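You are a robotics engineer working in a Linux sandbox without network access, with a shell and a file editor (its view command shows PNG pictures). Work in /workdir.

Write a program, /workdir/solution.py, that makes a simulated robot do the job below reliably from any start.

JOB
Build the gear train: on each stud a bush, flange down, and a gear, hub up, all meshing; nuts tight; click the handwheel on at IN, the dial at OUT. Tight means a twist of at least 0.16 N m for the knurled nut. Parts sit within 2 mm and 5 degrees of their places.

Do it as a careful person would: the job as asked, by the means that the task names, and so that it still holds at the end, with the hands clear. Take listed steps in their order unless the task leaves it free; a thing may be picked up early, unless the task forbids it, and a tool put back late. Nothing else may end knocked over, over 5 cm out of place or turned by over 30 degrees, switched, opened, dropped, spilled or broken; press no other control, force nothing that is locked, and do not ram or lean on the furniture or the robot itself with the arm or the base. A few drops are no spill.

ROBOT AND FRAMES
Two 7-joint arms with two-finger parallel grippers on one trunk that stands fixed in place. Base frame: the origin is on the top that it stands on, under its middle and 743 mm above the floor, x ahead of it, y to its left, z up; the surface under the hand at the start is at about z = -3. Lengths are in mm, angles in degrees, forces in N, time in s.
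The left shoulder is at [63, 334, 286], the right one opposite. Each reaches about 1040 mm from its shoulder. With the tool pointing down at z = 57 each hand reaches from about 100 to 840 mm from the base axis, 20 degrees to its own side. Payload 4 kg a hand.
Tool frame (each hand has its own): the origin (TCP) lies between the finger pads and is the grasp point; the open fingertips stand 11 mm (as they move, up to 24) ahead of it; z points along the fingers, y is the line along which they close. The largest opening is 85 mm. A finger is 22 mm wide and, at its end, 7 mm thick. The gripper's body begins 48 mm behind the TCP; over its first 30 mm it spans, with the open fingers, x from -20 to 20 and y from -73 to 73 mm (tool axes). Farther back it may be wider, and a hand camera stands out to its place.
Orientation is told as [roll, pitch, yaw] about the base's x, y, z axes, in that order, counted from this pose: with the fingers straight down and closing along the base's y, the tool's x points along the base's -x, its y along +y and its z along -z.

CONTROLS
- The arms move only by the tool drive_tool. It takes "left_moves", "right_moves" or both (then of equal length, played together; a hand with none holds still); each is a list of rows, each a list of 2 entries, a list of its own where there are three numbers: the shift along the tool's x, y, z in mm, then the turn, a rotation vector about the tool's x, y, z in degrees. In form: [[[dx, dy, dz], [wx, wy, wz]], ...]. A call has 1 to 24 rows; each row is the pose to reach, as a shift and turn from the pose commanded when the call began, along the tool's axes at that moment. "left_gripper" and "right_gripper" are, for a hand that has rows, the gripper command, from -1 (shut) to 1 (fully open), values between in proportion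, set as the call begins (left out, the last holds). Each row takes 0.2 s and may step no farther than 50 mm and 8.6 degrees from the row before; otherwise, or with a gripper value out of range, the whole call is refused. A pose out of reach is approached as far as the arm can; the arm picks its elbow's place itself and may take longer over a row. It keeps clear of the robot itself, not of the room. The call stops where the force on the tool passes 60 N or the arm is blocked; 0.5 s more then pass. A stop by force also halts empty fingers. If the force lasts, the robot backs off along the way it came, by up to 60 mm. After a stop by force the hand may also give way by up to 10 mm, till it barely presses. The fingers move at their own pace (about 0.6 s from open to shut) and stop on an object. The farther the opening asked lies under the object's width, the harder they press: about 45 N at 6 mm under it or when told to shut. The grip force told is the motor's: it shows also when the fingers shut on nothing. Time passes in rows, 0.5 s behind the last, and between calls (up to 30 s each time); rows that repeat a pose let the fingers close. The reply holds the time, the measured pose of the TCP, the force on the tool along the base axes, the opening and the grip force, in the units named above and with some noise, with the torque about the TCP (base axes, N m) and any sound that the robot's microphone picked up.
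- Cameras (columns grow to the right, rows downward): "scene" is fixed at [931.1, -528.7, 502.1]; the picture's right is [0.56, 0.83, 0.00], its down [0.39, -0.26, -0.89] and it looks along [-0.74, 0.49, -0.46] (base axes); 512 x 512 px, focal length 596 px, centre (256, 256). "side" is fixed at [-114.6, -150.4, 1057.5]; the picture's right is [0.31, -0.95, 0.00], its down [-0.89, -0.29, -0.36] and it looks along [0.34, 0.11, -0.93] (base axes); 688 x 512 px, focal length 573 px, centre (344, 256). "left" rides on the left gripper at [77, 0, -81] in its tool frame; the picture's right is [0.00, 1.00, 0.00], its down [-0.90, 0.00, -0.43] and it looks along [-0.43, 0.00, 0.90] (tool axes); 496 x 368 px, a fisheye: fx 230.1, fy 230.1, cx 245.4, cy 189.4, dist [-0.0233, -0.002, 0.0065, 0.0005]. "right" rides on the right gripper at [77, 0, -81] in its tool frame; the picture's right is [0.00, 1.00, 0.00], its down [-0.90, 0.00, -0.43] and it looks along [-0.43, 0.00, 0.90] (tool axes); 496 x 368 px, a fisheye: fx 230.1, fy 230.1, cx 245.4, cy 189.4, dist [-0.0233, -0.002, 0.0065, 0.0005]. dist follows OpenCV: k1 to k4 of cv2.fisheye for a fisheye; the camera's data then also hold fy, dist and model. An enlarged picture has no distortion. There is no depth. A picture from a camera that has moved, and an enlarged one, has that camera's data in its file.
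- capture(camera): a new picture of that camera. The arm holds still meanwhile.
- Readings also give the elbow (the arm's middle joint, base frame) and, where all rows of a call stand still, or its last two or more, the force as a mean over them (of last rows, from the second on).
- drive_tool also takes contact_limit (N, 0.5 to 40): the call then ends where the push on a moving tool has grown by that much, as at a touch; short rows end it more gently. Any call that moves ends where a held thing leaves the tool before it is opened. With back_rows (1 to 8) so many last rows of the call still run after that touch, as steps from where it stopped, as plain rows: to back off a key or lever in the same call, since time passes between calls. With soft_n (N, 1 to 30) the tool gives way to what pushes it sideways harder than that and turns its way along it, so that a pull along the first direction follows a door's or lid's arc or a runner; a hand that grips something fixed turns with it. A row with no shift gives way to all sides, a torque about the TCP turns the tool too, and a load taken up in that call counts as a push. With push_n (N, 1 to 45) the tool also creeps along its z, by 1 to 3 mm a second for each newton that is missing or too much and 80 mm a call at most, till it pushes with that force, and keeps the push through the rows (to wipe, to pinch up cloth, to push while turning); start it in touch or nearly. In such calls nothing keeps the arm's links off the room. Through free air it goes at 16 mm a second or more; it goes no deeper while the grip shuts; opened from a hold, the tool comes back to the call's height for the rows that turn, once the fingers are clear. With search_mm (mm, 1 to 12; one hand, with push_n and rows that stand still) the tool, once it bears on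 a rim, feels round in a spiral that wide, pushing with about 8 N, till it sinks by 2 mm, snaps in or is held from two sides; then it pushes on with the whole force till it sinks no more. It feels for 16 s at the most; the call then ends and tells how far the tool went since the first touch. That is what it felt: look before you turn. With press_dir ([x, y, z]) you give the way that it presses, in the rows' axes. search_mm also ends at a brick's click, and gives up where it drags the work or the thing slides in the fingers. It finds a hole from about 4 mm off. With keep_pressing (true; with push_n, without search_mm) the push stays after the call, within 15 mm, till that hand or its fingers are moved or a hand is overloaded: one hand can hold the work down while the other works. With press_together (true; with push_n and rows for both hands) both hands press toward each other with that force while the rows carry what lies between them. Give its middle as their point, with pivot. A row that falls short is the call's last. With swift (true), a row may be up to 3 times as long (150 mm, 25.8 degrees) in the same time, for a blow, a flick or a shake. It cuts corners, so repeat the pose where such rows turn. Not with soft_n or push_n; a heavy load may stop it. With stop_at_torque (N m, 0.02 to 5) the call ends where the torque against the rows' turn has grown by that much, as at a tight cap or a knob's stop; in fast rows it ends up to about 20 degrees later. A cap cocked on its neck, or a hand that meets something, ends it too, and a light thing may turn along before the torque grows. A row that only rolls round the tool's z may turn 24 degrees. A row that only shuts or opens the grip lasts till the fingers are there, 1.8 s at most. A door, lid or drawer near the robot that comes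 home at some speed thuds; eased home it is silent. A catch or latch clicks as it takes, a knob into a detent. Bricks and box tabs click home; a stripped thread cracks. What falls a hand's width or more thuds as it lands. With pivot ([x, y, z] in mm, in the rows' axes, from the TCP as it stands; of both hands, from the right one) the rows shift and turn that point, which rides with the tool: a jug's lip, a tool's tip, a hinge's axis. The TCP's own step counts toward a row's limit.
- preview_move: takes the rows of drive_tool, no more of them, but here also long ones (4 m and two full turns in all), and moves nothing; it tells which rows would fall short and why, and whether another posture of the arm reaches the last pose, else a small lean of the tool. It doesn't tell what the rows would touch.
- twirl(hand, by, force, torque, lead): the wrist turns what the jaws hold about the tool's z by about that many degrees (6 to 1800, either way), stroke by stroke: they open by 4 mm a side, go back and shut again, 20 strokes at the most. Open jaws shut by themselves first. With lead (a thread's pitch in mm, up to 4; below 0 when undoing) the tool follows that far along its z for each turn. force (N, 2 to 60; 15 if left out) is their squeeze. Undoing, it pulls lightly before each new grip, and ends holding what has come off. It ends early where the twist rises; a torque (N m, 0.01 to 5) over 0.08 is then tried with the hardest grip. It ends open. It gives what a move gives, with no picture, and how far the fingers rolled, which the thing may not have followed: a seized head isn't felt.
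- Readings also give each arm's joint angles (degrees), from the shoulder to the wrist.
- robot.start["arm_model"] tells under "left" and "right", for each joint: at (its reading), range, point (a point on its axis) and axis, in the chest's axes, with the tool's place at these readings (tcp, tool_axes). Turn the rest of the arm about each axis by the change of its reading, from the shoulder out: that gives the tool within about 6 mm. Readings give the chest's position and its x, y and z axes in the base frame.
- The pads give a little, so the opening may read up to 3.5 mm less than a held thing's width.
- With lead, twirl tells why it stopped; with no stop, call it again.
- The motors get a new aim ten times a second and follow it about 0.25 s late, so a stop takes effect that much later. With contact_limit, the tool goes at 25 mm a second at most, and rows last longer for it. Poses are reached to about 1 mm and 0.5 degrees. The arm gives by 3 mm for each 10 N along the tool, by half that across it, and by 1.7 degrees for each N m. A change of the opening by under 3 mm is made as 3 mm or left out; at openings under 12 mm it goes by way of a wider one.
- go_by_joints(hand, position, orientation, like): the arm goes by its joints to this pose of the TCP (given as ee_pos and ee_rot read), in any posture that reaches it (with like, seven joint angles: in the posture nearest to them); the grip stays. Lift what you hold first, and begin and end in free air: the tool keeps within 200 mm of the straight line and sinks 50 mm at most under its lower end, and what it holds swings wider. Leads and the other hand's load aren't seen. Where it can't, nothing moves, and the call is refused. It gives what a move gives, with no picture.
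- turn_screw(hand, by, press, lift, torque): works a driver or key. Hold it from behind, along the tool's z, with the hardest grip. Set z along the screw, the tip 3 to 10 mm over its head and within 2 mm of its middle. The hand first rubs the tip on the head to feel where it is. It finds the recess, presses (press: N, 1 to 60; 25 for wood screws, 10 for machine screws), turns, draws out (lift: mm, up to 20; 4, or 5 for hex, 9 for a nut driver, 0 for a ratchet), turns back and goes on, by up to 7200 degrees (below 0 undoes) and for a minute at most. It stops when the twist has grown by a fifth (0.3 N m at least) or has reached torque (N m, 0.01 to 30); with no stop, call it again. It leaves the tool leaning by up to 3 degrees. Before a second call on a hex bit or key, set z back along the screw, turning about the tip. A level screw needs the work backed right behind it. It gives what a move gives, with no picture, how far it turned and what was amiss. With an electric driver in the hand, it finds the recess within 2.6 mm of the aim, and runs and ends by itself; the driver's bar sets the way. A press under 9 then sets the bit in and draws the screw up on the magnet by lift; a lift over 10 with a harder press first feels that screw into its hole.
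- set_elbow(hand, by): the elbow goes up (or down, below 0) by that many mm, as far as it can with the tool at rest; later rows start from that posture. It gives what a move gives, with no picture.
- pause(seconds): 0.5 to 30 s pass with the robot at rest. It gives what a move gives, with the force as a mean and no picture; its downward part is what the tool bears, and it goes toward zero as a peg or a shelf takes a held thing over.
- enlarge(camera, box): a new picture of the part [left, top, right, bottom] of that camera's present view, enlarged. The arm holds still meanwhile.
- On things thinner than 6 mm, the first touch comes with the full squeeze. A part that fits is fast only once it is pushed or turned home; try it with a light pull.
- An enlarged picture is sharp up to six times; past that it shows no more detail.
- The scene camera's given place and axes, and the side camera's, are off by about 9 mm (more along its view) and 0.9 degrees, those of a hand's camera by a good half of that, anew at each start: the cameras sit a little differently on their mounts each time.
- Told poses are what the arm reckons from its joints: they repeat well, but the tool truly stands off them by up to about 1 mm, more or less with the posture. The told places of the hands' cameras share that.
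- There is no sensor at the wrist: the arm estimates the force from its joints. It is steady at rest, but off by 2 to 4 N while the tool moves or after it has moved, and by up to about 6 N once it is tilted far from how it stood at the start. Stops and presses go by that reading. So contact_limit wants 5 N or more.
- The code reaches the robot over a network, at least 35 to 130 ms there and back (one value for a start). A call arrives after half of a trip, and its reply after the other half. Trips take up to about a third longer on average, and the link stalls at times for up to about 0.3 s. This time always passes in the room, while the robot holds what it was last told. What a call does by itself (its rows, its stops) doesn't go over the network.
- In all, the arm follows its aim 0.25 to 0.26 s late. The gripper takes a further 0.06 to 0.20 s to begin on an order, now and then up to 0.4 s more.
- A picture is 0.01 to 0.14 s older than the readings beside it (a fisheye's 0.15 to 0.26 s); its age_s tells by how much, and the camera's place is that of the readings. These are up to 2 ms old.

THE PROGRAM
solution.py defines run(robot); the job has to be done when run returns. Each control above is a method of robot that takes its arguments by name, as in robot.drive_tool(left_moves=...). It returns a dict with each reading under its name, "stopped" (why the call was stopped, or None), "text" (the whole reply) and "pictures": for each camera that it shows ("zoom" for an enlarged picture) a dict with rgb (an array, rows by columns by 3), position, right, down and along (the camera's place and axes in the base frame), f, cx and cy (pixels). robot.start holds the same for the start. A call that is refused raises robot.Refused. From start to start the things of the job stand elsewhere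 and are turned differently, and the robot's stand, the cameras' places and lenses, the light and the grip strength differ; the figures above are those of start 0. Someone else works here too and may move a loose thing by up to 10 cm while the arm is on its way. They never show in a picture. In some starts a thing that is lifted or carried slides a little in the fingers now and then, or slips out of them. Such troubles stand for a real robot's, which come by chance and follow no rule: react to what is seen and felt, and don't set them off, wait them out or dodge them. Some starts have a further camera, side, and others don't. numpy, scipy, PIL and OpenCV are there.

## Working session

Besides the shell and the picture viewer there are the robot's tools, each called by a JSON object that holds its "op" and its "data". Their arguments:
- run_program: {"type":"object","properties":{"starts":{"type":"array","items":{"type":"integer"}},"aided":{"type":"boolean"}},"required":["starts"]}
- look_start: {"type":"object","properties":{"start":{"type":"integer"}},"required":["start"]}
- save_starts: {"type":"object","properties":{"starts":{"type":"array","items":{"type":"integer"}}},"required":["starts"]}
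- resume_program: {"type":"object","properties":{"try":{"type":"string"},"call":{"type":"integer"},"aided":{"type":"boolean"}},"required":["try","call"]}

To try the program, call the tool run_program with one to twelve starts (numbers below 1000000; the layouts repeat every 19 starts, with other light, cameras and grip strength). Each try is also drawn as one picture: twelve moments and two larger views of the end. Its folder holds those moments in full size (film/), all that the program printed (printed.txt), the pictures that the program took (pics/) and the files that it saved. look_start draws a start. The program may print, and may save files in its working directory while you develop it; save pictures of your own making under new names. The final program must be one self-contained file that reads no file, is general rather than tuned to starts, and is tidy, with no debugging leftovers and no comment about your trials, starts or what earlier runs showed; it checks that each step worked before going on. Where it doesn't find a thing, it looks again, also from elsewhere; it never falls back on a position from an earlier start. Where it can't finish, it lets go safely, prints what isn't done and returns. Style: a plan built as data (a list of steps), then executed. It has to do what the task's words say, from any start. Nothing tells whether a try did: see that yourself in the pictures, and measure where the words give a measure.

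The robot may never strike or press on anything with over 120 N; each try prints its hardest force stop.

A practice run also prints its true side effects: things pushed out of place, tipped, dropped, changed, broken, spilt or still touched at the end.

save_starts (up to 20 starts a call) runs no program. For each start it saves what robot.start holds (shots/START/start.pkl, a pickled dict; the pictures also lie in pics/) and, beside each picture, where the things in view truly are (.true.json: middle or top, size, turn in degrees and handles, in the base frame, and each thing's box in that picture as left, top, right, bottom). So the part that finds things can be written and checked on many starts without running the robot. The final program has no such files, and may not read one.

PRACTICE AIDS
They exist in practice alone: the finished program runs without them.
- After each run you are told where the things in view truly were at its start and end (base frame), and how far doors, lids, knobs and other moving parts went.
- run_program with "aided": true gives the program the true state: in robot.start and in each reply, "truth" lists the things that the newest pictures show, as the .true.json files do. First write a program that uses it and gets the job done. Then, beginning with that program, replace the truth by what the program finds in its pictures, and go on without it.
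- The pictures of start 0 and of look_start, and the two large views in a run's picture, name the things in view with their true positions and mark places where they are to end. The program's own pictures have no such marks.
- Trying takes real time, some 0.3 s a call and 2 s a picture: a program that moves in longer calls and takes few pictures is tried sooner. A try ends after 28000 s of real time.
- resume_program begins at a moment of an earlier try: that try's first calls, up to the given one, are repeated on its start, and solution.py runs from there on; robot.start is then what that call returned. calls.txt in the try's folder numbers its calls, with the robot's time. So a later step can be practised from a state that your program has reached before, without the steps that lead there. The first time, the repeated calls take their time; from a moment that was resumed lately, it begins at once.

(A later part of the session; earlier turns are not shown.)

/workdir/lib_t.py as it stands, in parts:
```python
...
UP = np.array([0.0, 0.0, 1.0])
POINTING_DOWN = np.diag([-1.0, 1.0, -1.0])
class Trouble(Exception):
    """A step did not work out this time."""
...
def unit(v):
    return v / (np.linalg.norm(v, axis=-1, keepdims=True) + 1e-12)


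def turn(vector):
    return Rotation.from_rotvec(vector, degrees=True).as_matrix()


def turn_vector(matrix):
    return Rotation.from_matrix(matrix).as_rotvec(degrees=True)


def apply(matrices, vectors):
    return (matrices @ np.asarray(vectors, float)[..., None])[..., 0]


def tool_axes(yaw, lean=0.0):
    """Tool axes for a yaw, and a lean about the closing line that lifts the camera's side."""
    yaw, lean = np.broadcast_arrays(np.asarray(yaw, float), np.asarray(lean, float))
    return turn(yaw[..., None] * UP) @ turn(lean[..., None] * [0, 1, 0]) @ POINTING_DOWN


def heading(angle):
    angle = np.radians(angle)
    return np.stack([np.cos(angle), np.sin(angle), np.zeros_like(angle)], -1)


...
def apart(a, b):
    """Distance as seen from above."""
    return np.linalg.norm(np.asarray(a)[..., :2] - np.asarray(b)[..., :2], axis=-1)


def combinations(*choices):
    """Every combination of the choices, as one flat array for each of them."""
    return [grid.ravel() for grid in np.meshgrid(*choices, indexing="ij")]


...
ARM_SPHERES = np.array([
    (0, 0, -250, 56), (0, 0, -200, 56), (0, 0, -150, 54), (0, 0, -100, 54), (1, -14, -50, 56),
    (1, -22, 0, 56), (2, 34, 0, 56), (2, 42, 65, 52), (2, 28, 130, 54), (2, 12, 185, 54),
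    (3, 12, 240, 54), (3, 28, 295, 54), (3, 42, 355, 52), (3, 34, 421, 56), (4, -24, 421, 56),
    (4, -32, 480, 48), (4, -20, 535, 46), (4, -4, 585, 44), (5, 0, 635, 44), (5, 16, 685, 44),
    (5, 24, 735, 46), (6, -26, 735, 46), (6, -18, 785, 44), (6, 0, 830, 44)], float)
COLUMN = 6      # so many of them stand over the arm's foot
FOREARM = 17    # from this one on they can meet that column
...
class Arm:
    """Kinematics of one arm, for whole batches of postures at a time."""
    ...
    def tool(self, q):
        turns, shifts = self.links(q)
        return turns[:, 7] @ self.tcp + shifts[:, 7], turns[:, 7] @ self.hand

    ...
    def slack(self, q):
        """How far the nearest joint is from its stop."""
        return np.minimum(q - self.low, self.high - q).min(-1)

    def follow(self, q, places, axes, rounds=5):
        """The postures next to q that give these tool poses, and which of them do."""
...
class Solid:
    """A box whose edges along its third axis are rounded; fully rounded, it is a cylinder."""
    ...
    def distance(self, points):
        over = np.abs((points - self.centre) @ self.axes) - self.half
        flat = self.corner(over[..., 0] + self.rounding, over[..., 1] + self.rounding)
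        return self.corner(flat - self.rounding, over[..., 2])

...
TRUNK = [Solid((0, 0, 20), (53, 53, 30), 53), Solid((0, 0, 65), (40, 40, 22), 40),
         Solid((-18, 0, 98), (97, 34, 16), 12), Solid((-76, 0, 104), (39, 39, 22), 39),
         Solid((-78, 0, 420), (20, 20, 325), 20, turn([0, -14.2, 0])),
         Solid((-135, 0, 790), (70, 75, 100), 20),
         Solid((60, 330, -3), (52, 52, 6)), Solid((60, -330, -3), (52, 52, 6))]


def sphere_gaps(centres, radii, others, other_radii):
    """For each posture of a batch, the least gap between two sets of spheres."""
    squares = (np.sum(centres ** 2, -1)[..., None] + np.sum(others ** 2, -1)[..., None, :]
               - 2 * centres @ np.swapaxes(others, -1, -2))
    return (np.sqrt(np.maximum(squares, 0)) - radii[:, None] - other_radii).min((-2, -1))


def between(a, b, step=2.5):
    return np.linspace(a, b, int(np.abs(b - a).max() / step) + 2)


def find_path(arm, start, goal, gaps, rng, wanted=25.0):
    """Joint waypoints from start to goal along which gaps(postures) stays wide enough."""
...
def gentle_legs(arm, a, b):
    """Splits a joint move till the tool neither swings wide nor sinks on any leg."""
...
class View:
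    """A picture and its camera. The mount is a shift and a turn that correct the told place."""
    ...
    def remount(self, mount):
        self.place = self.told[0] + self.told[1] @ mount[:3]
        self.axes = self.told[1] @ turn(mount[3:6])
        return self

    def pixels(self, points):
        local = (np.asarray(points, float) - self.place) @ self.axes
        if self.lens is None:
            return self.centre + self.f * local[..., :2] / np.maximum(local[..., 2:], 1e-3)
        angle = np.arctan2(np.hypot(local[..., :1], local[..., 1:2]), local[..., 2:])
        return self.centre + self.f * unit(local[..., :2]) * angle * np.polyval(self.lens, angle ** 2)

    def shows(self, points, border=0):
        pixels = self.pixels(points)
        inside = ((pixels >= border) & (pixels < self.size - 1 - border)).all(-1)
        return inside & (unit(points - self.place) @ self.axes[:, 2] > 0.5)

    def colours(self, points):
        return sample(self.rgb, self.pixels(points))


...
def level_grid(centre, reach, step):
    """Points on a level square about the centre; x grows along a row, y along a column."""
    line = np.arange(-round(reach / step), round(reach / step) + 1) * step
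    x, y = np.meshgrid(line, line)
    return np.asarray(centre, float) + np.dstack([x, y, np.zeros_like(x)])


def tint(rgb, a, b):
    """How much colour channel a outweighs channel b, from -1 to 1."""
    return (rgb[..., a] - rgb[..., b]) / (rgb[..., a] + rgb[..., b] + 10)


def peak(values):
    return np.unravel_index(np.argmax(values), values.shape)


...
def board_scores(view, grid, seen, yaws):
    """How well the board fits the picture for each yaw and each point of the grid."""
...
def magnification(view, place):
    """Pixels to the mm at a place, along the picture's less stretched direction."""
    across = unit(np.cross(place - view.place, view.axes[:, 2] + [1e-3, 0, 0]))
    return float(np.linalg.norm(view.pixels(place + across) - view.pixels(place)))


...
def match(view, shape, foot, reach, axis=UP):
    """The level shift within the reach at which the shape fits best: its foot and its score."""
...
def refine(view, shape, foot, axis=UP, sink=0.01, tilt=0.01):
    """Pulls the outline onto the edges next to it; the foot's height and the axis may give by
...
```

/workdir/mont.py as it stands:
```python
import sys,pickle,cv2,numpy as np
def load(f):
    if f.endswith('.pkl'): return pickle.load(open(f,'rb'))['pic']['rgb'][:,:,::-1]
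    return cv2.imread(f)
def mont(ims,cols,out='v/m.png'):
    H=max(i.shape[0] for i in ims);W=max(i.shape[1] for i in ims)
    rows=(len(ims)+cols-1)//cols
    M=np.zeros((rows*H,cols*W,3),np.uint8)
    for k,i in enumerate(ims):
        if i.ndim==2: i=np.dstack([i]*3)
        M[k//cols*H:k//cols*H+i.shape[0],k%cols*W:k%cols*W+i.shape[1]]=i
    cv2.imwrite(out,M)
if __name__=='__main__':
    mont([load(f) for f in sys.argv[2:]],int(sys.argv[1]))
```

```bash
cd /workdir; cat > src/a2_parts.py <<'E'
# ---------------------------------------------------------------- the kit

@dataclass(frozen=True)
class Shape:
    """A round part, measured along its axis from its foot."""
    name: str
    rings: tuple            # (radius, height) of its circular edges
    drums: tuple            # (radius, from, to) of its cylinders; the first is the one to grip
    radius: float = 0.0
    height: float = 0.0
    grip_height: float = 0.0    # the fingertips stay this far above the foot
    teeth: int = 0

    @property
    def width(self):
        return 2 * self.drums[0][0]


def gear(name, teeth):
    """With teeth of module 2, the pitch radius equals their number."""
    return Shape(f"{name} gear", ((7.45, 20.4), (12.1, 19.8), (11.2, 21), (teeth - 2.7, 8.7)),
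                 ((12.1, 9, 19.8), (teeth - 2.7, 7, 8.7)), teeth + 1.5, 21, 11, teeth)


GEARS = [gear(name, teeth) for name, teeth in
         [("smallest", 16), ("small", 20), ("medium", 24), ("large", 28), ("largest", 32)]]
BUSH = Shape("bush", ((4.3, 24), (6.2, 24.5), (7, 23.2), (10.4, 2.8)),
             ((7, 3, 23.2), (10.4, 0, 2.8)), 10.5, 24.5, 8)
NUT = Shape("nut", ((4.4, 15.7), (11.1, 16), (11.5, 0.8)), ((11.5, 0.8, 15),), 11.5, 16, 4)
DIAL = Shape("dial", ((20.2, 20), (22, 18.6), (22, 8.5)), ((22, 8.5, 18.6), (15, 0, 8.5)), 22, 20, 5)
HANDWHEEL = Shape("handwheel", ((24.9, 17.8), (23, 19.8), (24.9, 10.5)),
                  ((24.9, 10.5, 17.8), (15, 0, 10.5)), 25, 43, 5)
KIT = [BUSH] * 5 + GEARS + [NUT] * 3 + [HANDWHEEL, DIAL]

PLATE_HALF, PLINTH_HALF, PLATE_HEIGHT = np.array([130, 55]), np.array([144, 69]), 22.0
LABELS = [((-90, -43), (16, 10)), ((0, -47), (41, 6)), ((91, -43), (22, 10))]
PLAIN_STUD = Shape("stud", ((2.9, 26), (4, 24.4)), ((4, 20, 24.4),), 4, 26)
THREADED_STUD = Shape("stud", ((3.1, 38.6), (4, 36.9)), ((4, 30, 36.9),), 4, 38.6)
STUDS = [PLAIN_STUD] + [THREADED_STUD] * 3 + [PLAIN_STUD]    # from IN to OUT
BENCH_HALF = np.array([636, 395])


E
sed -i '/^PLATE_HALF, PLINTH_HALF/,/^LABELS/d' src/e_board.py; sed -i '2,3d' src/e_board.py
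cat > src/g_cell.py <<'E'
# ---------------------------------------------------------------- the robot in its room

@dataclass(eq=False)
class Part:
    shape: Shape
    foot: np.ndarray
    axis: np.ndarray = field(default_factory=UP.copy)
    stud: int = None        # where it is fitted

    def solids(self):
        shape = self.shape
        if self.axis[2] < 0.95:
            size = np.hypot(shape.radius, shape.height / 2)
            return [Solid(self.foot + self.axis * shape.height / 2, (size,) * 3, size)]
        tiers = [(shape.width / 2, shape.height), (shape.radius, shape.drums[0][1])]
        return [Solid(self.foot + UP * top / 2, (r, r, top / 2), r) for r, top in tiers]


@dataclass
class Way:
    """A way in for one hand: tool poses and postures, from free air to the work."""
    cost: float
    hand: "Hand"
    index: int
    places: np.ndarray
    axes: np.ndarray
    postures: np.ndarray


class Hand:
    """One arm with its gripper and camera."""

    def __init__(self, name, robot, readings):
        self.name, self.robot, self.readings = name, robot, readings
        self.arm = Arm(name, readings["arm_model"][name], readings["chest position"])
        self.aim = self.pose()
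        self.lens = View(readings["pictures"][name])
        self.eye = self.aim[1].T @ (self.lens.place - self.aim[0]), self.aim[1].T @ self.lens.axes
        self.mount = np.zeros(6)
        self.studs = None       # their feet, as this arm reckons places
        self.load = None        # the held part, in the tool frame
        self.settled = True

    def reading(self, what):
        return np.array(self.readings[f"{self.name}_{what}"], float)

    def joints(self):
        return self.reading("joint angles")

    def width(self):
        return float(self.reading("width"))

    def pose(self):
        axes = Rotation.from_euler("xyz", self.reading("ee_rot"), degrees=True).as_matrix()
        return self.reading("ee_pos"), axes @ POINTING_DOWN

    def spheres(self, q=None, opening=None):
        load = None
        if self.load:
            shape = self.load.shape
            load = [np.r_[self.load.foot + self.load.axis * shape.drums[0][2] * 0.6, shape.radius + 2]]
        return self.arm.spheres(self.joints() if q is None else q, opening or self.width(), load)

    def act(self, control, **arguments):
        """Runs a control that moves the arm and notes where it has ended."""
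        try:
            reply = getattr(self.robot, control)(**arguments)
        except self.robot.Refused as refusal:
            raise Trouble(f"{control} was refused: {refusal}") from refusal
        self.readings.update(reply)
        self.aim, self.settled = self.pose(), False
        return reply

    def swing(self, q):
        (place,), (axes,) = self.arm.tool(q)
        angles = Rotation.from_matrix(axes @ POINTING_DOWN).as_euler("xyz", degrees=True)
        reply = self.act("go_by_joints", hand=self.name, position=place.tolist(),
                         orientation=angles.tolist(), like=q.tolist())
        if reply["stopped"]:
            raise Trouble(reply["stopped"])
        self.aim = place, axes

    def rows(self, place, axes, step):
        shift, twist = (place - self.aim[0]) @ self.aim[1], turn_vector(self.aim[1].T @ axes)
        count = min(int(max(np.linalg.norm(shift) / step, np.linalg.norm(twist) / 7)) + 1, 24)
        return [[(shift * k / count).tolist(), (twist * k / count).tolist()] for k in range(1, count + 1)]

    def glide(self, place, axes=None, step=25, opening=None, **manner):
        """Moves the tool in a straight line."""
        axes = self.aim[1] if axes is None else axes
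        manner[f"{self.name}_moves"] = self.rows(place, axes, step)
        if opening is not None:
            manner[f"{self.name}_gripper"] = float(np.clip(opening / 42.5 - 1, -1, 1))
        reply = self.act("drive_tool", **manner)
        if not reply["stopped"] and "push_n" not in manner and np.linalg.norm(self.aim[0] - place) < 4:
            self.aim = place, axes
        return reply

    def can_glide(self, places, axes):
        rows = [self.rows(place, turned, np.inf)[-1] for place, turned in zip(places, axes)]
        return "fall short" not in self.robot.preview_move(**{f"{self.name}_moves": rows})["text"]

    def grip(self, opening):
        return self.glide(self.aim[0], opening=opening)

    def settle(self):
        if not self.settled:
            self.readings.update(self.robot.pause(seconds=0.5))
            self.settled = True

    def outlook(self, place, axes):
        """The camera as it stands with the tool at this pose."""
        self.lens.told = place + axes @ self.eye[0], axes @ self.eye[1]
        return self.lens.remount(self.mount)

    def look(self):
        self.settle()
        return View(self.robot.capture(camera=self.name)["pictures"][self.name], self.mount)

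    def close_up(self, place, reach):
        """An enlarged picture of what lies within the reach of a place."""
        self.settle()
        lens = self.outlook(*self.pose())
        if not lens.shows(place):
            raise Trouble("the place to look at is out of the camera's view")
        half = int(np.clip(reach * lens.f[0] / np.linalg.norm(place - lens.place), 36, 180))
        u, v = np.clip(lens.pixels(place), half, lens.size - half).astype(int).tolist()
        reply = self.robot.enlarge(camera=self.name, box=[u - half, v - half, u + half, v + half])
        return View(reply["pictures"]["zoom"], self.mount)


class Cell:
    """What is known of the bench and the things on it, and safe travel among them."""

    CRUISE = 85     # on their travels the arms stay this far above the bench, plus a margin

    def __init__(self, robot):
        self.robot = robot
        readings = dict(robot.start)
        self.hands = [Hand(name, robot, readings) for name in ("left", "right")]
        self.middle, self.yaw = None, None      # of the bench top, where the board is fixed
        self.parts = []
        self.clutter = []
        self.train = None                       # the gear for each stud
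        self.rng = np.random.default_rng(0)

    def other(self, hand):
        return self.hands[hand is self.hands[0]]

    def on_bench(self, points):
        """Places in the bench's frame: x from IN to OUT, y toward the wall behind it."""
        return (points - self.middle) @ turn(self.yaw * UP)

    def bench_solid(self, centre, half):
        axes = turn(self.yaw * UP)
        return Solid(self.middle + axes @ centre, half, 0, axes)

    def board(self):
        return self.bench_solid([0, 0, 0], np.r_[PLINTH_HALF, PLATE_HEIGHT])

    def gaps(self, hand, q, opening=None, things=None, alone=False):
        """The least gap to anything for each posture. Given the things on the bench to keep clear
        of, the hand may go low; if alone, the other arm is taken to make way."""
        centres, radii = hand.spheres(q, opening)
        others, other_radii = self.other(hand).spheres()
        count = COLUMN if alone else None
        wrist = len(ARM_SPHERES) - 1
        gaps = [sphere_gaps(centres[:, FOREARM:], radii[FOREARM:], centres[:, :COLUMN], radii[:COLUMN]),
                sphere_gaps(centres[:, wrist:], radii[wrist:], centres[:, COLUMN:14], radii[COLUMN:14])]
        centres, radii = centres[:, COLUMN:], radii[COLUMN:]
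        gaps.append(sphere_gaps(centres, radii, others[:, :count], other_radii[:count]))
        local = self.on_bench(centres)
        room = [BENCH_HALF[1] + 30 - local[..., 1], BENCH_HALF[0] + 110 + local[..., 0],
                self.bench_solid([1250, 0, 0], (500, 600, 250)).distance(centres)]
        room += [solid.distance(centres) for solid in TRUNK]
        gaps.append((np.min(room, 0) - radii).min(1))
        heights = local[..., 2] - radii
        if things is None:
            return np.min(gaps + [heights.min(1) - self.CRUISE], 0)
        low = slice(wrist - COLUMN, -1 if hand.load else None)
        gaps += [heights[:, :low.start].min(1) - 45, (heights + 50 * (radii < 15))[:, low].min(1)]
        gaps += [2 * (solid.distance(centres[:, low]) - radii[low]).min(1) for solid in things]
        return np.min(gaps, 0)

    def things_near(self, place, skip=()):
        parts = [part for part in self.parts if part not in skip and apart(part.foot, place) < 260]
        return [self.board()] + [solid for part in parts for solid in part.solids()]

    def ways(self, hand, places, axes, costs, opening=None, things=None):
        """The clear ones among candidate rows of tool poses, each in its best postures."""
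        axes = np.broadcast_to(axes if axes.ndim == 4 else axes[:, None], places.shape + (3,))
        q, index = hand.arm.postures(places[:, -1], axes[:, -1])
        postures, gaps = np.zeros((len(q), 0, 7)), np.full(len(q), 60.0)
        for k in reversed(range(places.shape[1])):
            if not len(q):
                return []
            q, good = hand.arm.follow(q, places[index, k], axes[index, k])
            gaps = np.minimum(gaps, self.gaps(hand, q, opening, things if k else None, alone=True))
            keep = good & (gaps > 2)
            q, index, gaps = q[keep], index[keep], gaps[keep]
            postures = np.concatenate([q[:, None], postures[keep]], 1)
        costs = (np.broadcast_to(costs, len(places))[index] + 900 / (gaps + 3)
                 + 300 / hand.arm.slack(postures).min(1) + np.abs(postures[:, -1, 1]) / 8
                 + np.linalg.norm(q - hand.joints(), axis=1) / 10)
        return [Way(costs[i], hand, index[i], places[index[i]], axes[index[i]], postures[i])
                for i in np.argsort(costs)[:60]]

    def hidden(self, view, points, hand=None, q=None, margin=0.0):
        """Which points the robot hides from a camera, with one arm in posture q if given."""
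        bodies = [each.spheres(q if each is hand else None) for each in self.hands]
        centres = np.vstack([body[0][0] for body in bodies] + [MAST_SPHERES[:, :3]]) - view.place
        radii = np.concatenate([body[1] for body in bodies] + [MAST_SPHERES[:, 3]])
        ranges = np.linalg.norm(centres, axis=1)
        ahead = ranges > radii + 8
        along = unit(points - view.place) @ centres[ahead].T
        reach = np.linalg.norm(points - view.place, axis=-1, keepdims=True)
        nearest = np.clip(along, 0, reach)
        misses = ranges[ahead] ** 2 - 2 * nearest * along + nearest ** 2
        return (misses < (radii + margin * ranges)[ahead] ** 2).any(-1)

    def travel(self, hand, goal):
        """Takes the arm to a posture, if there is a path."""
        path = find_path(hand.arm, hand.joints(), goal, lambda q: self.gaps(hand, q), self.rng)
        for a, b in itertools.pairwise(path or []):
            for q in gentle_legs(hand.arm, a, b):
                hand.swing(q)
        return path is not None

    def make_room(self, hand, postures, wanted=70):
        """Parks the other arm if it stands too near these postures or the path to them."""
        idle = self.other(hand)
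        centres, radii = hand.spheres(np.vstack([postures, between(hand.joints(), postures[0], 15)]))
        radii = np.tile(radii, (len(centres), 1))
        radii[len(postures):] -= 40

        def room(q):
            return sphere_gaps(*idle.spheres(q), centres.reshape(1, -1, 3), radii.ravel())

        if room(idle.joints())[0] > wanted:
            return
        q = np.column_stack(combinations(np.arange(-165, 166, 15), [-25, 0, 25], [0], [45, 90, 120],
                                         [0], [0], [idle.joints()[6]])).astype(float)
        q[:, 5] = np.minimum(180 - q[:, 1] - q[:, 3], 110)
        q = q[self.gaps(idle, q) > 15]
        costs = np.linalg.norm(q - idle.joints(), axis=1) / 5 - np.minimum(room(q), 250)
        costs -= np.minimum(apart(idle.arm.tool(q)[0], self.middle), 600) / 4
        for i in np.argsort(costs)[:4]:
            if self.travel(idle, q[i]):
                return

    def enter(self, ways, what):
        """Travels to the start of the best way that the robot can follow, and returns it."""
        tried = []
        for way in sorted(ways, key=lambda way: way.cost):
            hand = way.hand
            if len(tried) == 8:
                break
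            if any(old.hand is hand and np.abs(old.postures - way.postures).max() < 20 for old in tried):
                continue
            tried.append(way)
            self.make_room(hand, way.postures)
            if self.gaps(hand, way.postures, things=[]).min() < 0 or not self.travel(hand, way.postures[0]):
                continue
            if len(way.places) == 1 or hand.can_glide(way.places[1:], way.axes[1:]):
                return way
        raise Trouble(f"no clear way to {what}")


E
python3 - <<'E'
s=open('/workdir/src/c_room.py').read()
s=s.replace('''(52, 52, 6))]
''','''(52, 52, 6))]
MAST_SPHERES = np.array([(0, 0, 20, 60), (0, 0, 65, 45), (-135, 0, 790, 110)]
                        + [(x, 0, 100, 40) for x in (-78, -40, 0, 30, 55)]
                        + [(-0.253 * z, 0, 112 + z, 22) for z in range(0, 620, 20)])
''')
open('/workdir/src/c_room.py','w').write(s)
E
cat > src/h_see.py <<'E'
# ---------------------------------------------------------------- looking

def find_board(cell):
    """Finds the board, and with it the bench, in the pictures of all cameras."""
    grid, yaws = level_grid([350, 0, PLATE_HEIGHT - 5], 500, 5), np.arange(0.0, 360, 5)
    votes = 0
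    for camera in cell.robot.start["pictures"]:
        view = View(cell.robot.capture(camera=camera)["pictures"][camera])
        scores = board_scores(view, grid, view.shows(grid) & ~cell.hidden(view, grid), yaws).clip(0)
        weight = 0.1 if view.lens is None else 0.5
        votes = votes + ndimage.maximum_filter(scores, (1, 5, 5)) ** 2 + weight * scores ** 2
    best = peak(votes)
    if votes[best] < 0.9:
        for hand in cell.hands:
            hand.glide(hand.aim[0] + [-30, 0, 60], turn([0, 12, 0]) @ hand.aim[1])
        raise Trouble("the board is not in sight")
    cell.middle, cell.yaw = grid[best[1:]] - PLATE_HEIGHT * UP, yaws[best[0]]


def view_poses(hand, target, yaws, leans, distances):
    """Tool poses that put the target in the middle of the hand's picture."""
    axes = tool_axes(yaws, leans)
    return target - apply(axes, hand.eye[0] + distances[:, None] * hand.eye[1][:, 2]), axes


def face_board(cell, hand, yaw, lean, distance):
    """Looks at the board as nearly from the wished side as the arm can."""
    yaws, leans, distances = combinations(np.arange(-180, 180, 30), [0, 25, 45], [190, 240, 320])
    places, axes = view_poses(hand, cell.middle + 55 * UP, cell.yaw + yaw + yaws, leans, distances)
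    row = cell.middle + 55 * UP + np.linspace(-100, 100, 9)[:, None] * heading(cell.yaw)
    ways = hand_ways = cell.ways(hand, places[:, None], axes,
                     np.abs(yaws) * 1.5 + np.abs(leans - lean) * 1.5 + np.abs(distances - distance) / 3)
    for way in ways:
        lens = hand.outlook(way.places[0], way.axes[0])
        way.cost += 15 * cell.hidden(lens, row, hand, way.postures[0], 0.04).sum()
    cell.enter(ways, "look at the board")


def rough_studs(cell, hand):
    """From a picture from above: corrects the board's place and gives the studs' feet roughly."""
    view = hand.close_up(cell.middle + PLATE_HEIGHT * UP, 170)
    grid, yaws = level_grid(cell.middle + PLATE_HEIGHT * UP, 220, 2), cell.yaw + np.arange(-6, 6.5, 0.5)
    scores = board_scores(view, grid, view.shows(grid) & ~cell.hidden(view, grid), yaws)
    best = peak(scores)
    if scores[best] < 0.5:
        raise Trouble("the board does not show from above")
    cell.middle, cell.yaw = grid[best[1:]] - PLATE_HEIGHT * UP, yaws[best[0]]

    grid = level_grid(cell.middle + (PLATE_HEIGHT + 32) * UP, 130, 1)
    rgb, local = view.colours(grid), cell.on_bench(grid)
    steel = np.log(rgb[..., 0] + rgb[..., 2] + 20)
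    spots = ndimage.gaussian_filter(steel, 2) - ndimage.gaussian_filter(steel, 6)
    spots *= (np.abs(local[..., 0]) < 108) & (np.abs(local[..., 1] - 10) < 33)
    tops = []
    for _ in STUDS:
        tops.append(grid[peak(spots)])
        spots[apart(grid, tops[-1]) < 26] = 0
    return np.array(sorted(tops, key=lambda top: cell.on_bench(top)[0])) - 32 * UP


def adjust(sightings, feet):
    """The camera mount and stud feet that fit all sightings, and how far each sighting is off."""
    def unpack(values):
        return np.c_[values[7:].reshape(-1, 2), np.full(len(feet), values[6])]

    def misses(values):
        tops = unpack(values) + [stud.height * UP for stud in STUDS]
        return np.array([(view.remount(values[:6]).pixels(tops[k]) - pixel) / scale
                         for k, view, pixel, scale in sightings])

    start = np.r_[np.zeros(6), feet[0, 2], feet[:, :2].ravel()]
    spread = np.r_[[4] * 3, [0.4] * 3, 6, [20] * 2 * len(feet)]
    values = least_squares(lambda v: np.r_[misses(v).ravel() / 0.25, (v - start) / spread],
                           start, loss="soft_l1", f_scale=2).x
    return values[:6], unpack(values), np.linalg.norm(misses(values), axis=1)


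def measure_studs(cell, hand):
    """Sights the studs from several sides, which also tells how the camera sits on its mount."""
    sightings, feet = [], None
    for wish in [(90, 25, 320), (180, 0, 190), (270, 0, 190), (270, 45, 190), (0, 0, 240), (90, 0, 190)]:
        face_board(cell, hand, *wish)
        if feet is None:
            known = cell.other(hand).studs
            feet = rough_studs(cell, hand) if known is None else known
        reach = 14 if len(sightings) < 8 else 7
        for k, (stud, foot) in enumerate(zip(STUDS, feet)):
            top, lens = foot + stud.height * UP, hand.outlook(*hand.pose())
            if not lens.shows(top, 20) or cell.hidden(lens, top, margin=0.03):
                continue
            view = hand.close_up(top, 25)
            foot, score = match(view, stud, foot, reach)
            foot, _, share = refine(view, stud, foot)
            if score > 0.4 and share > 0.45:
                sightings.append((k, view, view.pixels(foot + stud.height * UP), magnification(view, top)))
        if sightings:
            hand.mount, feet, misses = adjust(sightings, feet)
    good = [sighting for sighting, miss in zip(sightings, misses) if miss < 1] if sightings else []
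    if np.bincount([k for k, *_ in good], minlength=len(STUDS)).min() < 3:
        hand.mount = np.zeros(6)
        raise Trouble("the studs were not seen well enough")
    hand.mount, hand.studs, misses = adjust(good, feet)
    cell.middle[2] = hand.studs[0, 2] - PLATE_HEIGHT
    note("calibrated", hand.name, hand.mount, hand.studs.ravel(), apart(hand.studs[1:], hand.studs[:-1]), len(sightings), len(good), misses.mean(), misses.max())


def choose_gears(cell):
    """Gears mesh where the studs stand apart by the sum of the pitch radii and a little play."""
    studs = np.mean([hand.studs for hand in cell.hands], 0)
    spans = apart(studs[1:], studs[:-1]) - 0.6

    def misfit(train):
        return np.abs([a.teeth + b.teeth for a, b in itertools.pairwise(train)] - spans).max()

    cell.train = min(itertools.permutations(GEARS), key=misfit)
    if misfit(cell.train) > 1.5:
        raise Trouble("no order of the gears fits the studs")


def open_bench(cell, points):
    """Which points lie over the bench top where a loose part can be."""
    local = np.abs(cell.on_bench(points))[..., :2]
    taken = (local < PLINTH_HALF + 7).all(-1) | (local < (170, 16)).all(-1)
    for solid in (TRUNK[0], *TRUNK[-2:]):
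        taken |= solid.distance(points * [1, 1, 0]) < 8
    return (local < BENCH_HALF - 12).all(-1) & ~taken


def blemishes(cell, view):
    """A grid over the bench, how much each point stands out from the bare top, and which show."""
    grid = level_grid(np.r_[view.place[:2], cell.middle[2] + 10], 520, 2.5)
    seen = view.shows(grid, 8) & open_bench(cell, grid) & (unit(view.place - grid)[..., 2] > 0.62)
    seen[seen] = ~cell.hidden(view, grid[seen], margin=0.015)
    if not seen.any():
        return grid, np.zeros(seen.shape)
    rgb = view.colours(grid)
    marks = np.dstack([np.log(rgb.sum(-1) + 30) / 0.3, tint(rgb, 0, 1) / 0.05, tint(rgb, 1, 2) / 0.06])
    nearest = ndimage.distance_transform_edt(~seen, return_distances=False, return_indices=True)
    coarse = np.where(seen[..., None], marks, np.nan)[::6, ::6]
    patches = np.lib.stride_tricks.sliding_window_view(
        np.pad(coarse, ((5, 5), (5, 5), (0, 0)), constant_values=np.nan), (11, 11), (0, 1))
    bare = np.ma.median(np.ma.masked_invalid(patches.reshape(coarse.shape + (-1,))), -1)
    bare = np.where(np.ma.getmaskarray(bare), np.median(marks[seen], 0), bare.data)
    odd = marks - cv2.resize(np.float32(bare), seen.shape)
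    odd = np.minimum(np.linalg.norm(odd, axis=-1), 3) * seen
    return grid, ndimage.gaussian_filter(odd, 2)


def vantage(cell, hands, spots, weights, height):
    """Takes a camera to where it looks down on the most of the spots; tells which those are."""
    count, ways = 150, []
    for hand in hands:
        targets = spots[cell.rng.choice(len(spots), count, p=weights / weights.sum())]
        targets = targets + cell.rng.normal(0, height / 6, (count, 3)) * [1, 1, 0]
        places, axes = view_poses(hand, targets, cell.rng.uniform(-180, 180, count),
                                  cell.rng.uniform(0, 35, count), cell.rng.uniform(0.8, 1.1, count) * height)
        ways += cell.ways(hand, places[:, None], axes, cell.rng.uniform(0, 60, count))

    def covered(hand, place, axes, q):
        lens = hand.outlook(place, axes)
        return (lens.shows(spots, 25) & (unit(lens.place - spots)[:, 2] > 0.7)
                & ~cell.hidden(lens, spots, hand, q, 0.05))

    for way in ways:
        share = weights[covered(way.hand, way.places[0], way.axes[0], way.postures[0])].sum() / weights.sum()
        way.cost = way.cost / 4 - 400 * share
    hand = cell.enter(ways, "look over the bench").hand
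    return hand, covered(hand, *hand.pose(), None)


def survey(cell, around=None, spread=350, height=450, looks=14):
    """Looks over the bench, from one place after another, till the whole kit is accounted for."""
    spots = level_grid(cell.middle + 10 * UP, 760, 20).reshape(-1, 3)
    spots = spots[open_bench(cell, spots)]
    weights = 1 / (1 + (apart(spots, cell.middle if around is None else around) / spread) ** 6)
    for _ in range(looks):
        if not missing(cell):
            return
        hand, covered = vantage(cell, [hand for hand in cell.hands if not hand.load], spots, weights, height)
        weights[covered] *= 0.02
        spot_parts(cell, hand)
    if missing(cell):
        raise Trouble("not found: " + ", ".join(shape.name for shape in missing(cell)))


def missing(cell):
    shapes = list(KIT)
    for part in cell.parts + [hand.load for hand in cell.hands if hand.load]:
        if part.shape in shapes:
            shapes.remove(part.shape)
    return shapes


def spot_parts(cell, hand):
    """Notes the parts that the hand's camera shows and that are not known yet."""
    grid, odd = blemishes(cell, hand.look())
    for part in cell.parts:
        odd[apart(grid, part.foot) < part.shape.radius + 16] = 0
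    for _ in range(25):
        place = grid[peak(odd)]
        if odd.max() < 0.7:
            return
        part = recognise(hand.close_up(place, 70), place - 10 * UP, odd.max())
        odd[apart(grid, place) < (14 if part else 30)] = 0
        if part:
            odd[apart(grid, part.foot) < part.shape.radius + 16] = 0
            if all(apart(part.foot, known.foot) > 15 for known in cell.parts):
                cell.parts.append(part)


E
cat > src/y_dev.py <<'E'

# ---- development only
import pickle as _pk, time as _time
np.set_printoptions(precision=2, suppress=True, linewidth=200)
_D = dict(n=0, clock=0, truth=None, t0=_time.time())
def note(*a):
    print(f"[{_D['n']} {_D['clock']:.0f}s]", *[round(float(x), 2) if isinstance(x, (float, np.floating)) else x for x in a], flush=True)
class _Spy:
    def __init__(s, r): s.r = r; s.start = r.start; s.Refused = r.Refused; _D['truth'] = r.start.get('truth')
    def __getattr__(s, n):
        def f(**k):
            _D['n'] += 1
            try: o = getattr(s.r, n)(**k)
            except s.Refused as e:
                note('REFUSED', n, e); raise
            _D['clock'] = o.get('clock', _D['clock']); _D['truth'] = o.get('truth') or _D['truth']
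            extra = {a: b for a, b in o.items() if b is not None and not a.startswith(('left_', 'right_', 'chest', 'text', 'clock', 'truth', 'pictures')) and 'joints allow' not in a}
            if n == 'preview_move' and 'fall short' not in o['text']: extra = None
            if extra and n not in ('enlarge', 'capture'): note('  ', n, extra)
            return o
        return f
def keep(tag, view, **k):
    v = dict(view.__dict__); v['rgb'] = cv2.imencode('.jpg', np.uint8(view.rgb), [1, 97, cv2.IMWRITE_JPEG_SAMPLING_FACTOR, cv2.IMWRITE_JPEG_SAMPLING_FACTOR_444])[1]
    _pk.dump(dict(view=v, truth=_D['truth'], **k), open(f"{tag}_{_D['n']:04d}.pkl", 'wb'))
def true_parts():
    N = {'gear bush': BUSH, 'knurled nut': NUT, 'dial': DIAL, 'handwheel': HANDWHEEL}
    N.update({g.name.replace(' gear', ' train gear'): g for g in GEARS})
    return [Part(N[t['name']], np.r_[t['centre'][:2], t['foot_top_z'][0]]) for t in _D['truth'] or [] if t['name'] in N]
_run = run
def run(robot):
    try: _run(_Spy(robot))
    finally: note('real time', _time.time() - _D['t0'])
E
cat > src/x_exp2.py <<'E'
def recognise(view, place, odd):
    keep('cand', view, place=place, odd=odd)
    P = [p for p in true_parts() if apart(p.foot, place) < p.shape.radius + 8]
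    note('cand', place, odd, [p.shape.name for p in P])
    return P[0] if P else None
def run(robot):
    cell = Cell(robot)
    find_board(cell); note(cell.middle, cell.yaw)
    for h in cell.hands: measure_studs(cell, h); note(cell.middle, cell.yaw)
    choose_gears(cell); note([g.name for g in cell.train])
    global blemishes
    b = blemishes
    def blemishes(cell, view):
        g, o = b(cell, view); keep('wide', view, odd=np.float16(o), centre=g[len(g)//2, len(g)//2]); return g, o
    survey(cell)
E
cat > build.sh <<'E'
#!/bin/bash
cd /workdir/src
cat a_head.py a2_parts.py b_arm.py c_room.py d_view.py e_board.py f_fit.py g_cell.py h_see.py "$@" y_dev.py > ../solution.py
cp ../solution.py ../lib_t.py
E
chmod +x build.sh; ./build.sh x_exp2.py; python3 -c "import lib_t"
```

```text
(no output)
```

{"op": "run_program", "data": {"starts": [4,8], "aided": true}}

```text
start 4: the program ran to its end; ended at 171 s after 166 calls; force stops 0; side effects: none; picture: runs/007_start4/film.png
truly, at the start (base frame, mm): gear bush middle [104.0, -71.0, 10.0], turned 124.0 degrees; smallest train gear middle [803.0, 107.0, 8.0], turned -35.0 degrees; gear bush middle [162.0, -105.0, 10.0], turned -139.0 degrees; large train gear middle [677.0, 42.0, 8.0], turned -101.0 degrees; gear bush middle [317.0, -99.0, 10.0], turned 94.0 degrees; small train gear middle [196.0, 11.0, 8.0], turned -32.0 degrees; gear bush middle [750.0, 235.0, 10.0], turned 1.0 degrees; largest train gear middle [312.0, 245.0, 8.0], turned -92.0 degrees; gear bush middle [551.0, -133.0, 10.0], turned -71.0 degrees; medium train gear middle [531.0, 215.0, 8.0], turned -29.0 degrees; knurled nut middle [441.0, 196.0, 6.0], turned 141.0 degrees; knurled nut middle [675.0, 135.0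, 6.0], turned -14.0 degrees; knurled nut middle [432.0, -105.0, 6.0], turned 17.0 degrees; handwheel middle [160.0, 157.0, 19.0], turned -60.0 degrees; dial middle [663.0, 264.0, 8.0], turned -81.0 degrees
truly, at the end (base frame, mm): gear bush middle [104.0, -71.0, 10.0], turned 124.0 degrees; smallest train gear middle [803.0, 107.0, 8.0], turned -35.0 degrees; gear bush middle [162.0, -105.0, 10.0], turned -139.0 degrees; large train gear middle [677.0, 42.0, 8.0], turned -101.0 degrees; gear bush middle [317.0, -99.0, 10.0], turned 94.0 degrees; small train gear middle [196.0, 11.0, 8.0], turned -32.0 degrees; gear bush middle [750.0, 235.0, 10.0], turned 1.0 degrees; largest train gear middle [312.0, 245.0, 8.0], turned -92.0 degrees; gear bush middle [551.0, -133.0, 10.0], turned -71.0 degrees; medium train gear middle [531.0, 215.0, 8.0], turned -29.0 degrees; knurled nut middle [441.0, 196.0, 6.0], turned 141.0 degrees; knurled nut middle [675.0, 135.0, 6.0], turned -14.0 degrees; knurled nut middle [432.0, -105.0, 6.0], turned 17.0 degrees; handwheel middle [160.0, 157.0, 19.0], turned -60.0 degrees; dial middle [663.0, 264.0, 8.0], turned -81.0 degrees
.46] 3.0 ['smallest gear']
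[105 135s] cand [-83.93 -86.31  -2.46] 2.99 []
[106 135s] cand [166.07 168.69  -2.46] 2.99 ['handwheel']
[107 135s] cand [746.07 231.19  -2.46] 2.85 ['bush']
[108 135s] cand [108.57 -71.31  -2.46] 2.81 ['bush']
[109 135s] cand [648.57 253.69  -2.46] 2.62 ['dial']
[110 135s] cand [-53.93 -93.81  -2.46] 2.58 []
[111 135s] cand [318.57 -98.81  -2.46] 2.55 ['bush']
[112 135s] cand [ 431.07 -103.81   -2.46] 2.05 ['nut']
[113 135s] cand [ 548.57 -131.31   -2.46] 1.83 ['bush']
[114 135s] cand [676.07 138.69  -2.46] 1.82 ['nut']
[115 135s] cand [441.07 198.69  -2.46] 1.77 ['nut']
[116 135s] cand [188.57 -81.31  -2.46] 1.68 []
[117 135s] cand [ 591.07 -333.81   -2.46] 1.35 []
[118 135s] cand [123.57 331.19  -2.46] 0.87 []
[119 135s] cand [123.57 301.19  -2.46] 0.84 []
[120 135s] cand [123.57 361.19  -2.46] 0.83 []
[124 144s] cand [ 273.98 -146.02   -2.46] 2.94 []
[125 144s] cand [946.48 283.98  -2.46] 2.74 []
[126 144s] cand [918.98 358.98  -2.46] 2.6 []
[127 144s] cand [983.98 381.48  -2.46] 2.07 []
[128 144s] cand [906.48 288.98  -2.46] 1.96 []
[129 144s] cand [196.48 266.48  -2.46] 1.89 []
[130 144s] cand [ 303.98 -143.52   -2.46] 1.85 []
[131 144s] cand [896.48 401.48  -2.46] 1.81 []
[132 144s] cand [ 61.48 403.98  -2.46] 1.77 []
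[133 144s] cand [986.48 418.98  -2.46] 1.72 []
[134 144s] cand [883.98 313.98  -2.46] 1.65 []
[135 144s] cand [891.48 371.48  -2.46] 1.64 []
[136 144s] cand [913.98 318.98  -2.46] 1.54 []
[137 144s] cand [956.48 421.48  -2.46] 1.26 []
[138 144s] cand [973.98 271.48  -2.46] 1.21 []
[139 144s] cand [626.48  23.98  -2.46] 1.19 []
[140 144s] cand [876.48 283.98  -2.46] 1.11 []
[141 144s] cand [878.98 343.98  -2.46] 1.03 []
[142 144s] cand [993.98 293.98  -2.46] 1.02 []
[143 144s] cand [166.48 263.98  -2.46] 1.02 []
[144 144s] cand [953.98 383.98  -2.46] 1.01 []
[145 144s] cand [916.48 423.98  -2.46] 1.01 []
[146 144s] cand [123.98 368.98  -2.46] 0.99 []
[147 144s] cand [123.98 336.48  -2.46] 0.98 []
[148 144s] cand [ 261.48 -118.52   -2.46] 0.95 []
[158 170s] cand [-114.89  331.68   -2.46] 3.0 []
[159 170s] cand [-109.89  361.68   -2.46] 3.0 []
[160 170s] cand [-142.39  344.18   -2.46] 2.99 []
[161 170s] cand [-84.89 341.68  -2.46] 2.85 []
[162 170s] cand [ 165.11 -103.32   -2.46] 2.57 ['bush']
[163 170s] cand [-92.39 311.68  -2.46] 2.03 []
[164 170s] cand [-139.89  314.18   -2.46] 1.73 []
[165 170s] cand [  -9.89 -295.82   -2.46] 1.11 []
[166 170s] cand [-74.89 399.18  -2.46] 0.95 []
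[166 170s] real time 170.09

start 8: the program ran to its end; ended at 169 s after 177 calls; force stops 0; side effects: none; picture: runs/007_start8/film.png
truly, at the start (base frame, mm): gear bush middle [1.0, 164.0, 7.0], turned 176.0 degrees; smallest train gear middle [381.0, 198.0, 6.0], turned -72.0 degrees; gear bush middle [-183.0, -57.0, 7.0], turned 67.0 degrees; large train gear middle [459.0, -216.0, 6.0], turned -90.0 degrees; gear bush middle [273.0, -108.0, 7.0], turned 48.0 degrees; small train gear middle [-63.0, 267.0, 6.0], turned 157.0 degrees; gear bush middle [524.0, 50.0, 7.0], turned -167.0 degrees; largest train gear middle [18.0, -149.0, 6.0], turned -69.0 degrees; gear bush middle [443.0, 186.0, 7.0], turned -20.0 degrees; medium train gear middle [449.0, 65.0, 6.0], turned 92.0 degrees; knurled nut middle [116.0, 212.0, 3.0], turned 82.0 degrees; knurled nut middle [409.0, -98.0, 3.0], turned 60.0 degrees; knurled nut middle [396.0, -223.0, 3.0], turned 100.0 degrees; handwheel middle [208.0, 263.0, 17.0], turned -57.0 degrees; dial middle [261.0, 169.0, 5.0], turned 17.0 degrees
truly, at the end (base frame, mm): gear bush middle [1.0, 164.0, 7.0], turned 176.0 degrees; smallest train gear middle [381.0, 198.0, 6.0], turned -72.0 degrees; gear bush middle [-183.0, -57.0, 7.0], turned 67.0 degrees; large train gear middle [459.0, -216.0, 6.0], turned -90.0 degrees; gear bush middle [273.0, -108.0, 7.0], turned 48.0 degrees; small train gear middle [-63.0, 267.0, 6.0], turned 157.0 degrees; gear bush middle [524.0, 50.0, 7.0], turned -167.0 degrees; largest train gear middle [18.0, -149.0, 6.0], turned -69.0 degrees; gear bush middle [443.0, 186.0, 7.0], turned -20.0 degrees; medium train gear middle [449.0, 65.0, 6.0], turned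 92.0 degrees; knurled nut middle [116.0, 212.0, 3.0], turned 82.0 degrees; knurled nut middle [409.0, -98.0, 3.0], turned 60.0 degrees; knurled nut middle [396.0, -223.0, 3.0], turned 100.0 degrees; handwheel middle [208.0, 263.0, 17.0], turned -57.0 degrees; dial middle [261.0, 169.0, 5.0], turned 17.0 degrees

[115 132s] cand [-49.5  251.46   6.95] 2.53 ['small gear']
[116 132s] cand [730.5  323.96   6.95] 2.52 []
[117 132s] cand [753.   243.96   6.95] 2.3 []
[118 132s] cand [408.   -98.54   6.95] 2.22 ['nut']
[119 132s] cand [ 395.5  -226.04    6.95] 2.07 ['nut']
[120 132s] cand [113.   213.96   6.95] 1.85 ['nut']
[121 132s] cand [713.   251.46   6.95] 1.84 []
[122 132s] cand [793.   341.46   6.95] 1.76 []
[123 132s] cand [ 440.5  -216.04    6.95] 1.74 ['large gear']
[124 132s] cand [708.   353.96   6.95] 1.66 []
[125 132s] cand [708.   281.46   6.95] 1.62 []
[126 132s] cand [258.   161.46   6.95] 1.53 ['dial']
[127 132s] cand [698.   311.46   6.95] 1.5 []
[128 132s] cand [683.   258.96   6.95] 1.17 []
[129 132s] cand [ 165.5  -358.54    6.95] 1.12 []
[130 132s] cand [ 218.   -361.04    6.95] 1.09 []
[131 132s] cand [ 128.   -356.04    6.95] 1.08 []
[132 132s] cand [ 270.5  -363.54    6.95] 1.05 []
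[142 158s] cand [  22.16 -145.65    6.95] 3.0 ['largest gear']
[143 158s] cand [ -72.84 -340.65    6.95] 2.09 []
[144 158s] cand [-102.84 -338.15    6.95] 1.71 []
[145 158s] cand [497.16  51.85   6.95] 1.61 []
[146 158s] cand [674.66 251.85   6.95] 1.6 []
[147 158s] cand [387.16 -80.65   6.95] 1.18 []
[148 158s] cand [-132.84 -335.65    6.95] 1.12 []
[149 158s] cand [-62.84  49.35   6.95] 1.1 []
[150 158s] cand [67.16 44.35  6.95] 1.05 []
[151 158s] cand [  24.66 -265.65    6.95] 1.04 []
[152 158s] cand [417.16 179.35   6.95] 1.0 []
[153 158s] cand [  -7.84 -285.65    6.95] 0.82 []
[154 158s] cand [409.66  79.35   6.95] 0.81 []
[155 158s] cand [-90.34  61.85   6.95] 0.81 []
[156 158s] cand [-117.84   79.35    6.95] 0.78 []
[157 158s] cand [-32.84 244.35   6.95] 0.76 []
[158 158s] cand [137.16 101.85   6.95] 0.72 []
[159 158s] cand [-135.34  206.85    6.95] 0.72 []
[164 167s] cand [-299.7   332.03    6.95] 2.99 []
[165 167s] cand [-182.2   -62.97    6.95] 2.71 ['bush']
[166 167s] cand [-269.7   339.53    6.95] 2.53 []
[167 167s] cand [-329.7   339.53    6.95] 2.43 []
[168 167s] cand [ -9.7  367.03   6.95] 1.45 []
[169 167s] cand [ -2.2  397.03   6.95] 1.27 []
[170 167s] cand [ -7.2  337.03   6.95] 1.01 []
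[171 167s] cand [ 37.8  267.03   6.95] 0.86 []
[172 167s] cand [ 80.3  267.03   6.95] 0.82 []
[173 167s] cand [-119.7    -5.47    6.95] 0.76 []
[174 167s] cand [-77.2  232.03   6.95] 0.73 []
[175 167s] cand [ -44.7  -235.47    6.95] 0.72 []
[176 167s] cand [-112.2  -210.47    6.95] 0.71 []
[177 167s] cand [ 247.8  -117.97    6.95] 0.7 []
[177 167s] real time 172.03
```

```bash
cd /workdir; grep -hv cand runs/007_start*/printed.txt | cut -c1-330; python3 - <<'E'
s=open('src/y_dev.py').read()
s=s.replace("for x in a], flush=True)","for x in a], flush=True, file=open('log.txt', 'a'))")
open('src/y_dev.py','w').write(s)
E
cat >> devlib.py <<'E'
def kept(f):
    from lib_t import View
    d=pickle.load(open(f,'rb'));v=View.__new__(View);v.__dict__.update(d['view']);v.rgb=np.float32(cv2.imdecode(v.rgb,1));d['view']=v;return d
def bgr(v): return np.uint8(v.rgb[:,:,::-1]).copy()
E
python3 - <<'E'
from devlib import *
import glob
ims=[]
for f in sorted(glob.glob('runs/007_*/wide*.pkl')):
    d=kept(f);ims+=[bgr(d['view']),cv2.resize(np.uint8(np.float32(d['odd'])[::-1]*85),(368,368))]
mont(ims,4)
E
```

```text
[4 0s] [420.  40.  -5.] 0.0
[49 50s] calibrated left [ 0.14 -4.77 -0.92 -0.13 -0.27  0.  ] [334.52  29.86  20.2  374.33  49.23  20.2  416.56  25.71  20.2  461.5   52.59  20.2  513.95  32.31  20.2 ] [44.27 48.33 52.36 56.24] 30 30 0.1 0.25
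[49 50s] [422.   38.   -1.8] 1.0
[96 122s] calibrated right [-4.36  2.7   4.04 -0.15 -0.45 -0.34] [334.61  29.8   19.54 374.59  49.07  19.54 416.76  25.3   19.54 461.85  52.03  19.54 514.32  31.42  19.54] [44.38 48.41 52.42 56.37] 30 30 0.1 0.26
[96 122s] [422.    38.    -2.46] 1.0
[96 122s] ['smallest gear', 'large gear', 'small gear', 'largest gear', 'medium gear']
[166 170s] real time 170.09
[4 0s] [220.  25.  -5.] 355.0
[54 61s] calibrated left [ 2.89  5.67 -4.03 -0.14  0.11 -0.09] [131.54  26.27  16.83 172.69  43.11  16.83 213.48  16.87  16.83 260.07  40.88  16.83 311.23  17.14  16.83] [44.46 48.49 52.41 56.4 ] 30 30 0.12 0.31
[54 61s] [224.    19.    -5.17] 357.5
[104 117s] calibrated right [ 2.84  9.61  4.74  0.17  0.15 -0.14] [132.01  25.53  28.95 172.91  42.35  28.95 213.56  16.22  28.95 260.04  40.33  28.95 310.97  16.77  28.95] [44.22 48.33 52.36 56.11] 30 30 0.13 0.3
[104 117s] [224.    19.     6.95] 357.5
[104 117s] ['smallest gear', 'large gear', 'small gear', 'largest gear', 'medium gear']
[177 167s] real time 172.03
```

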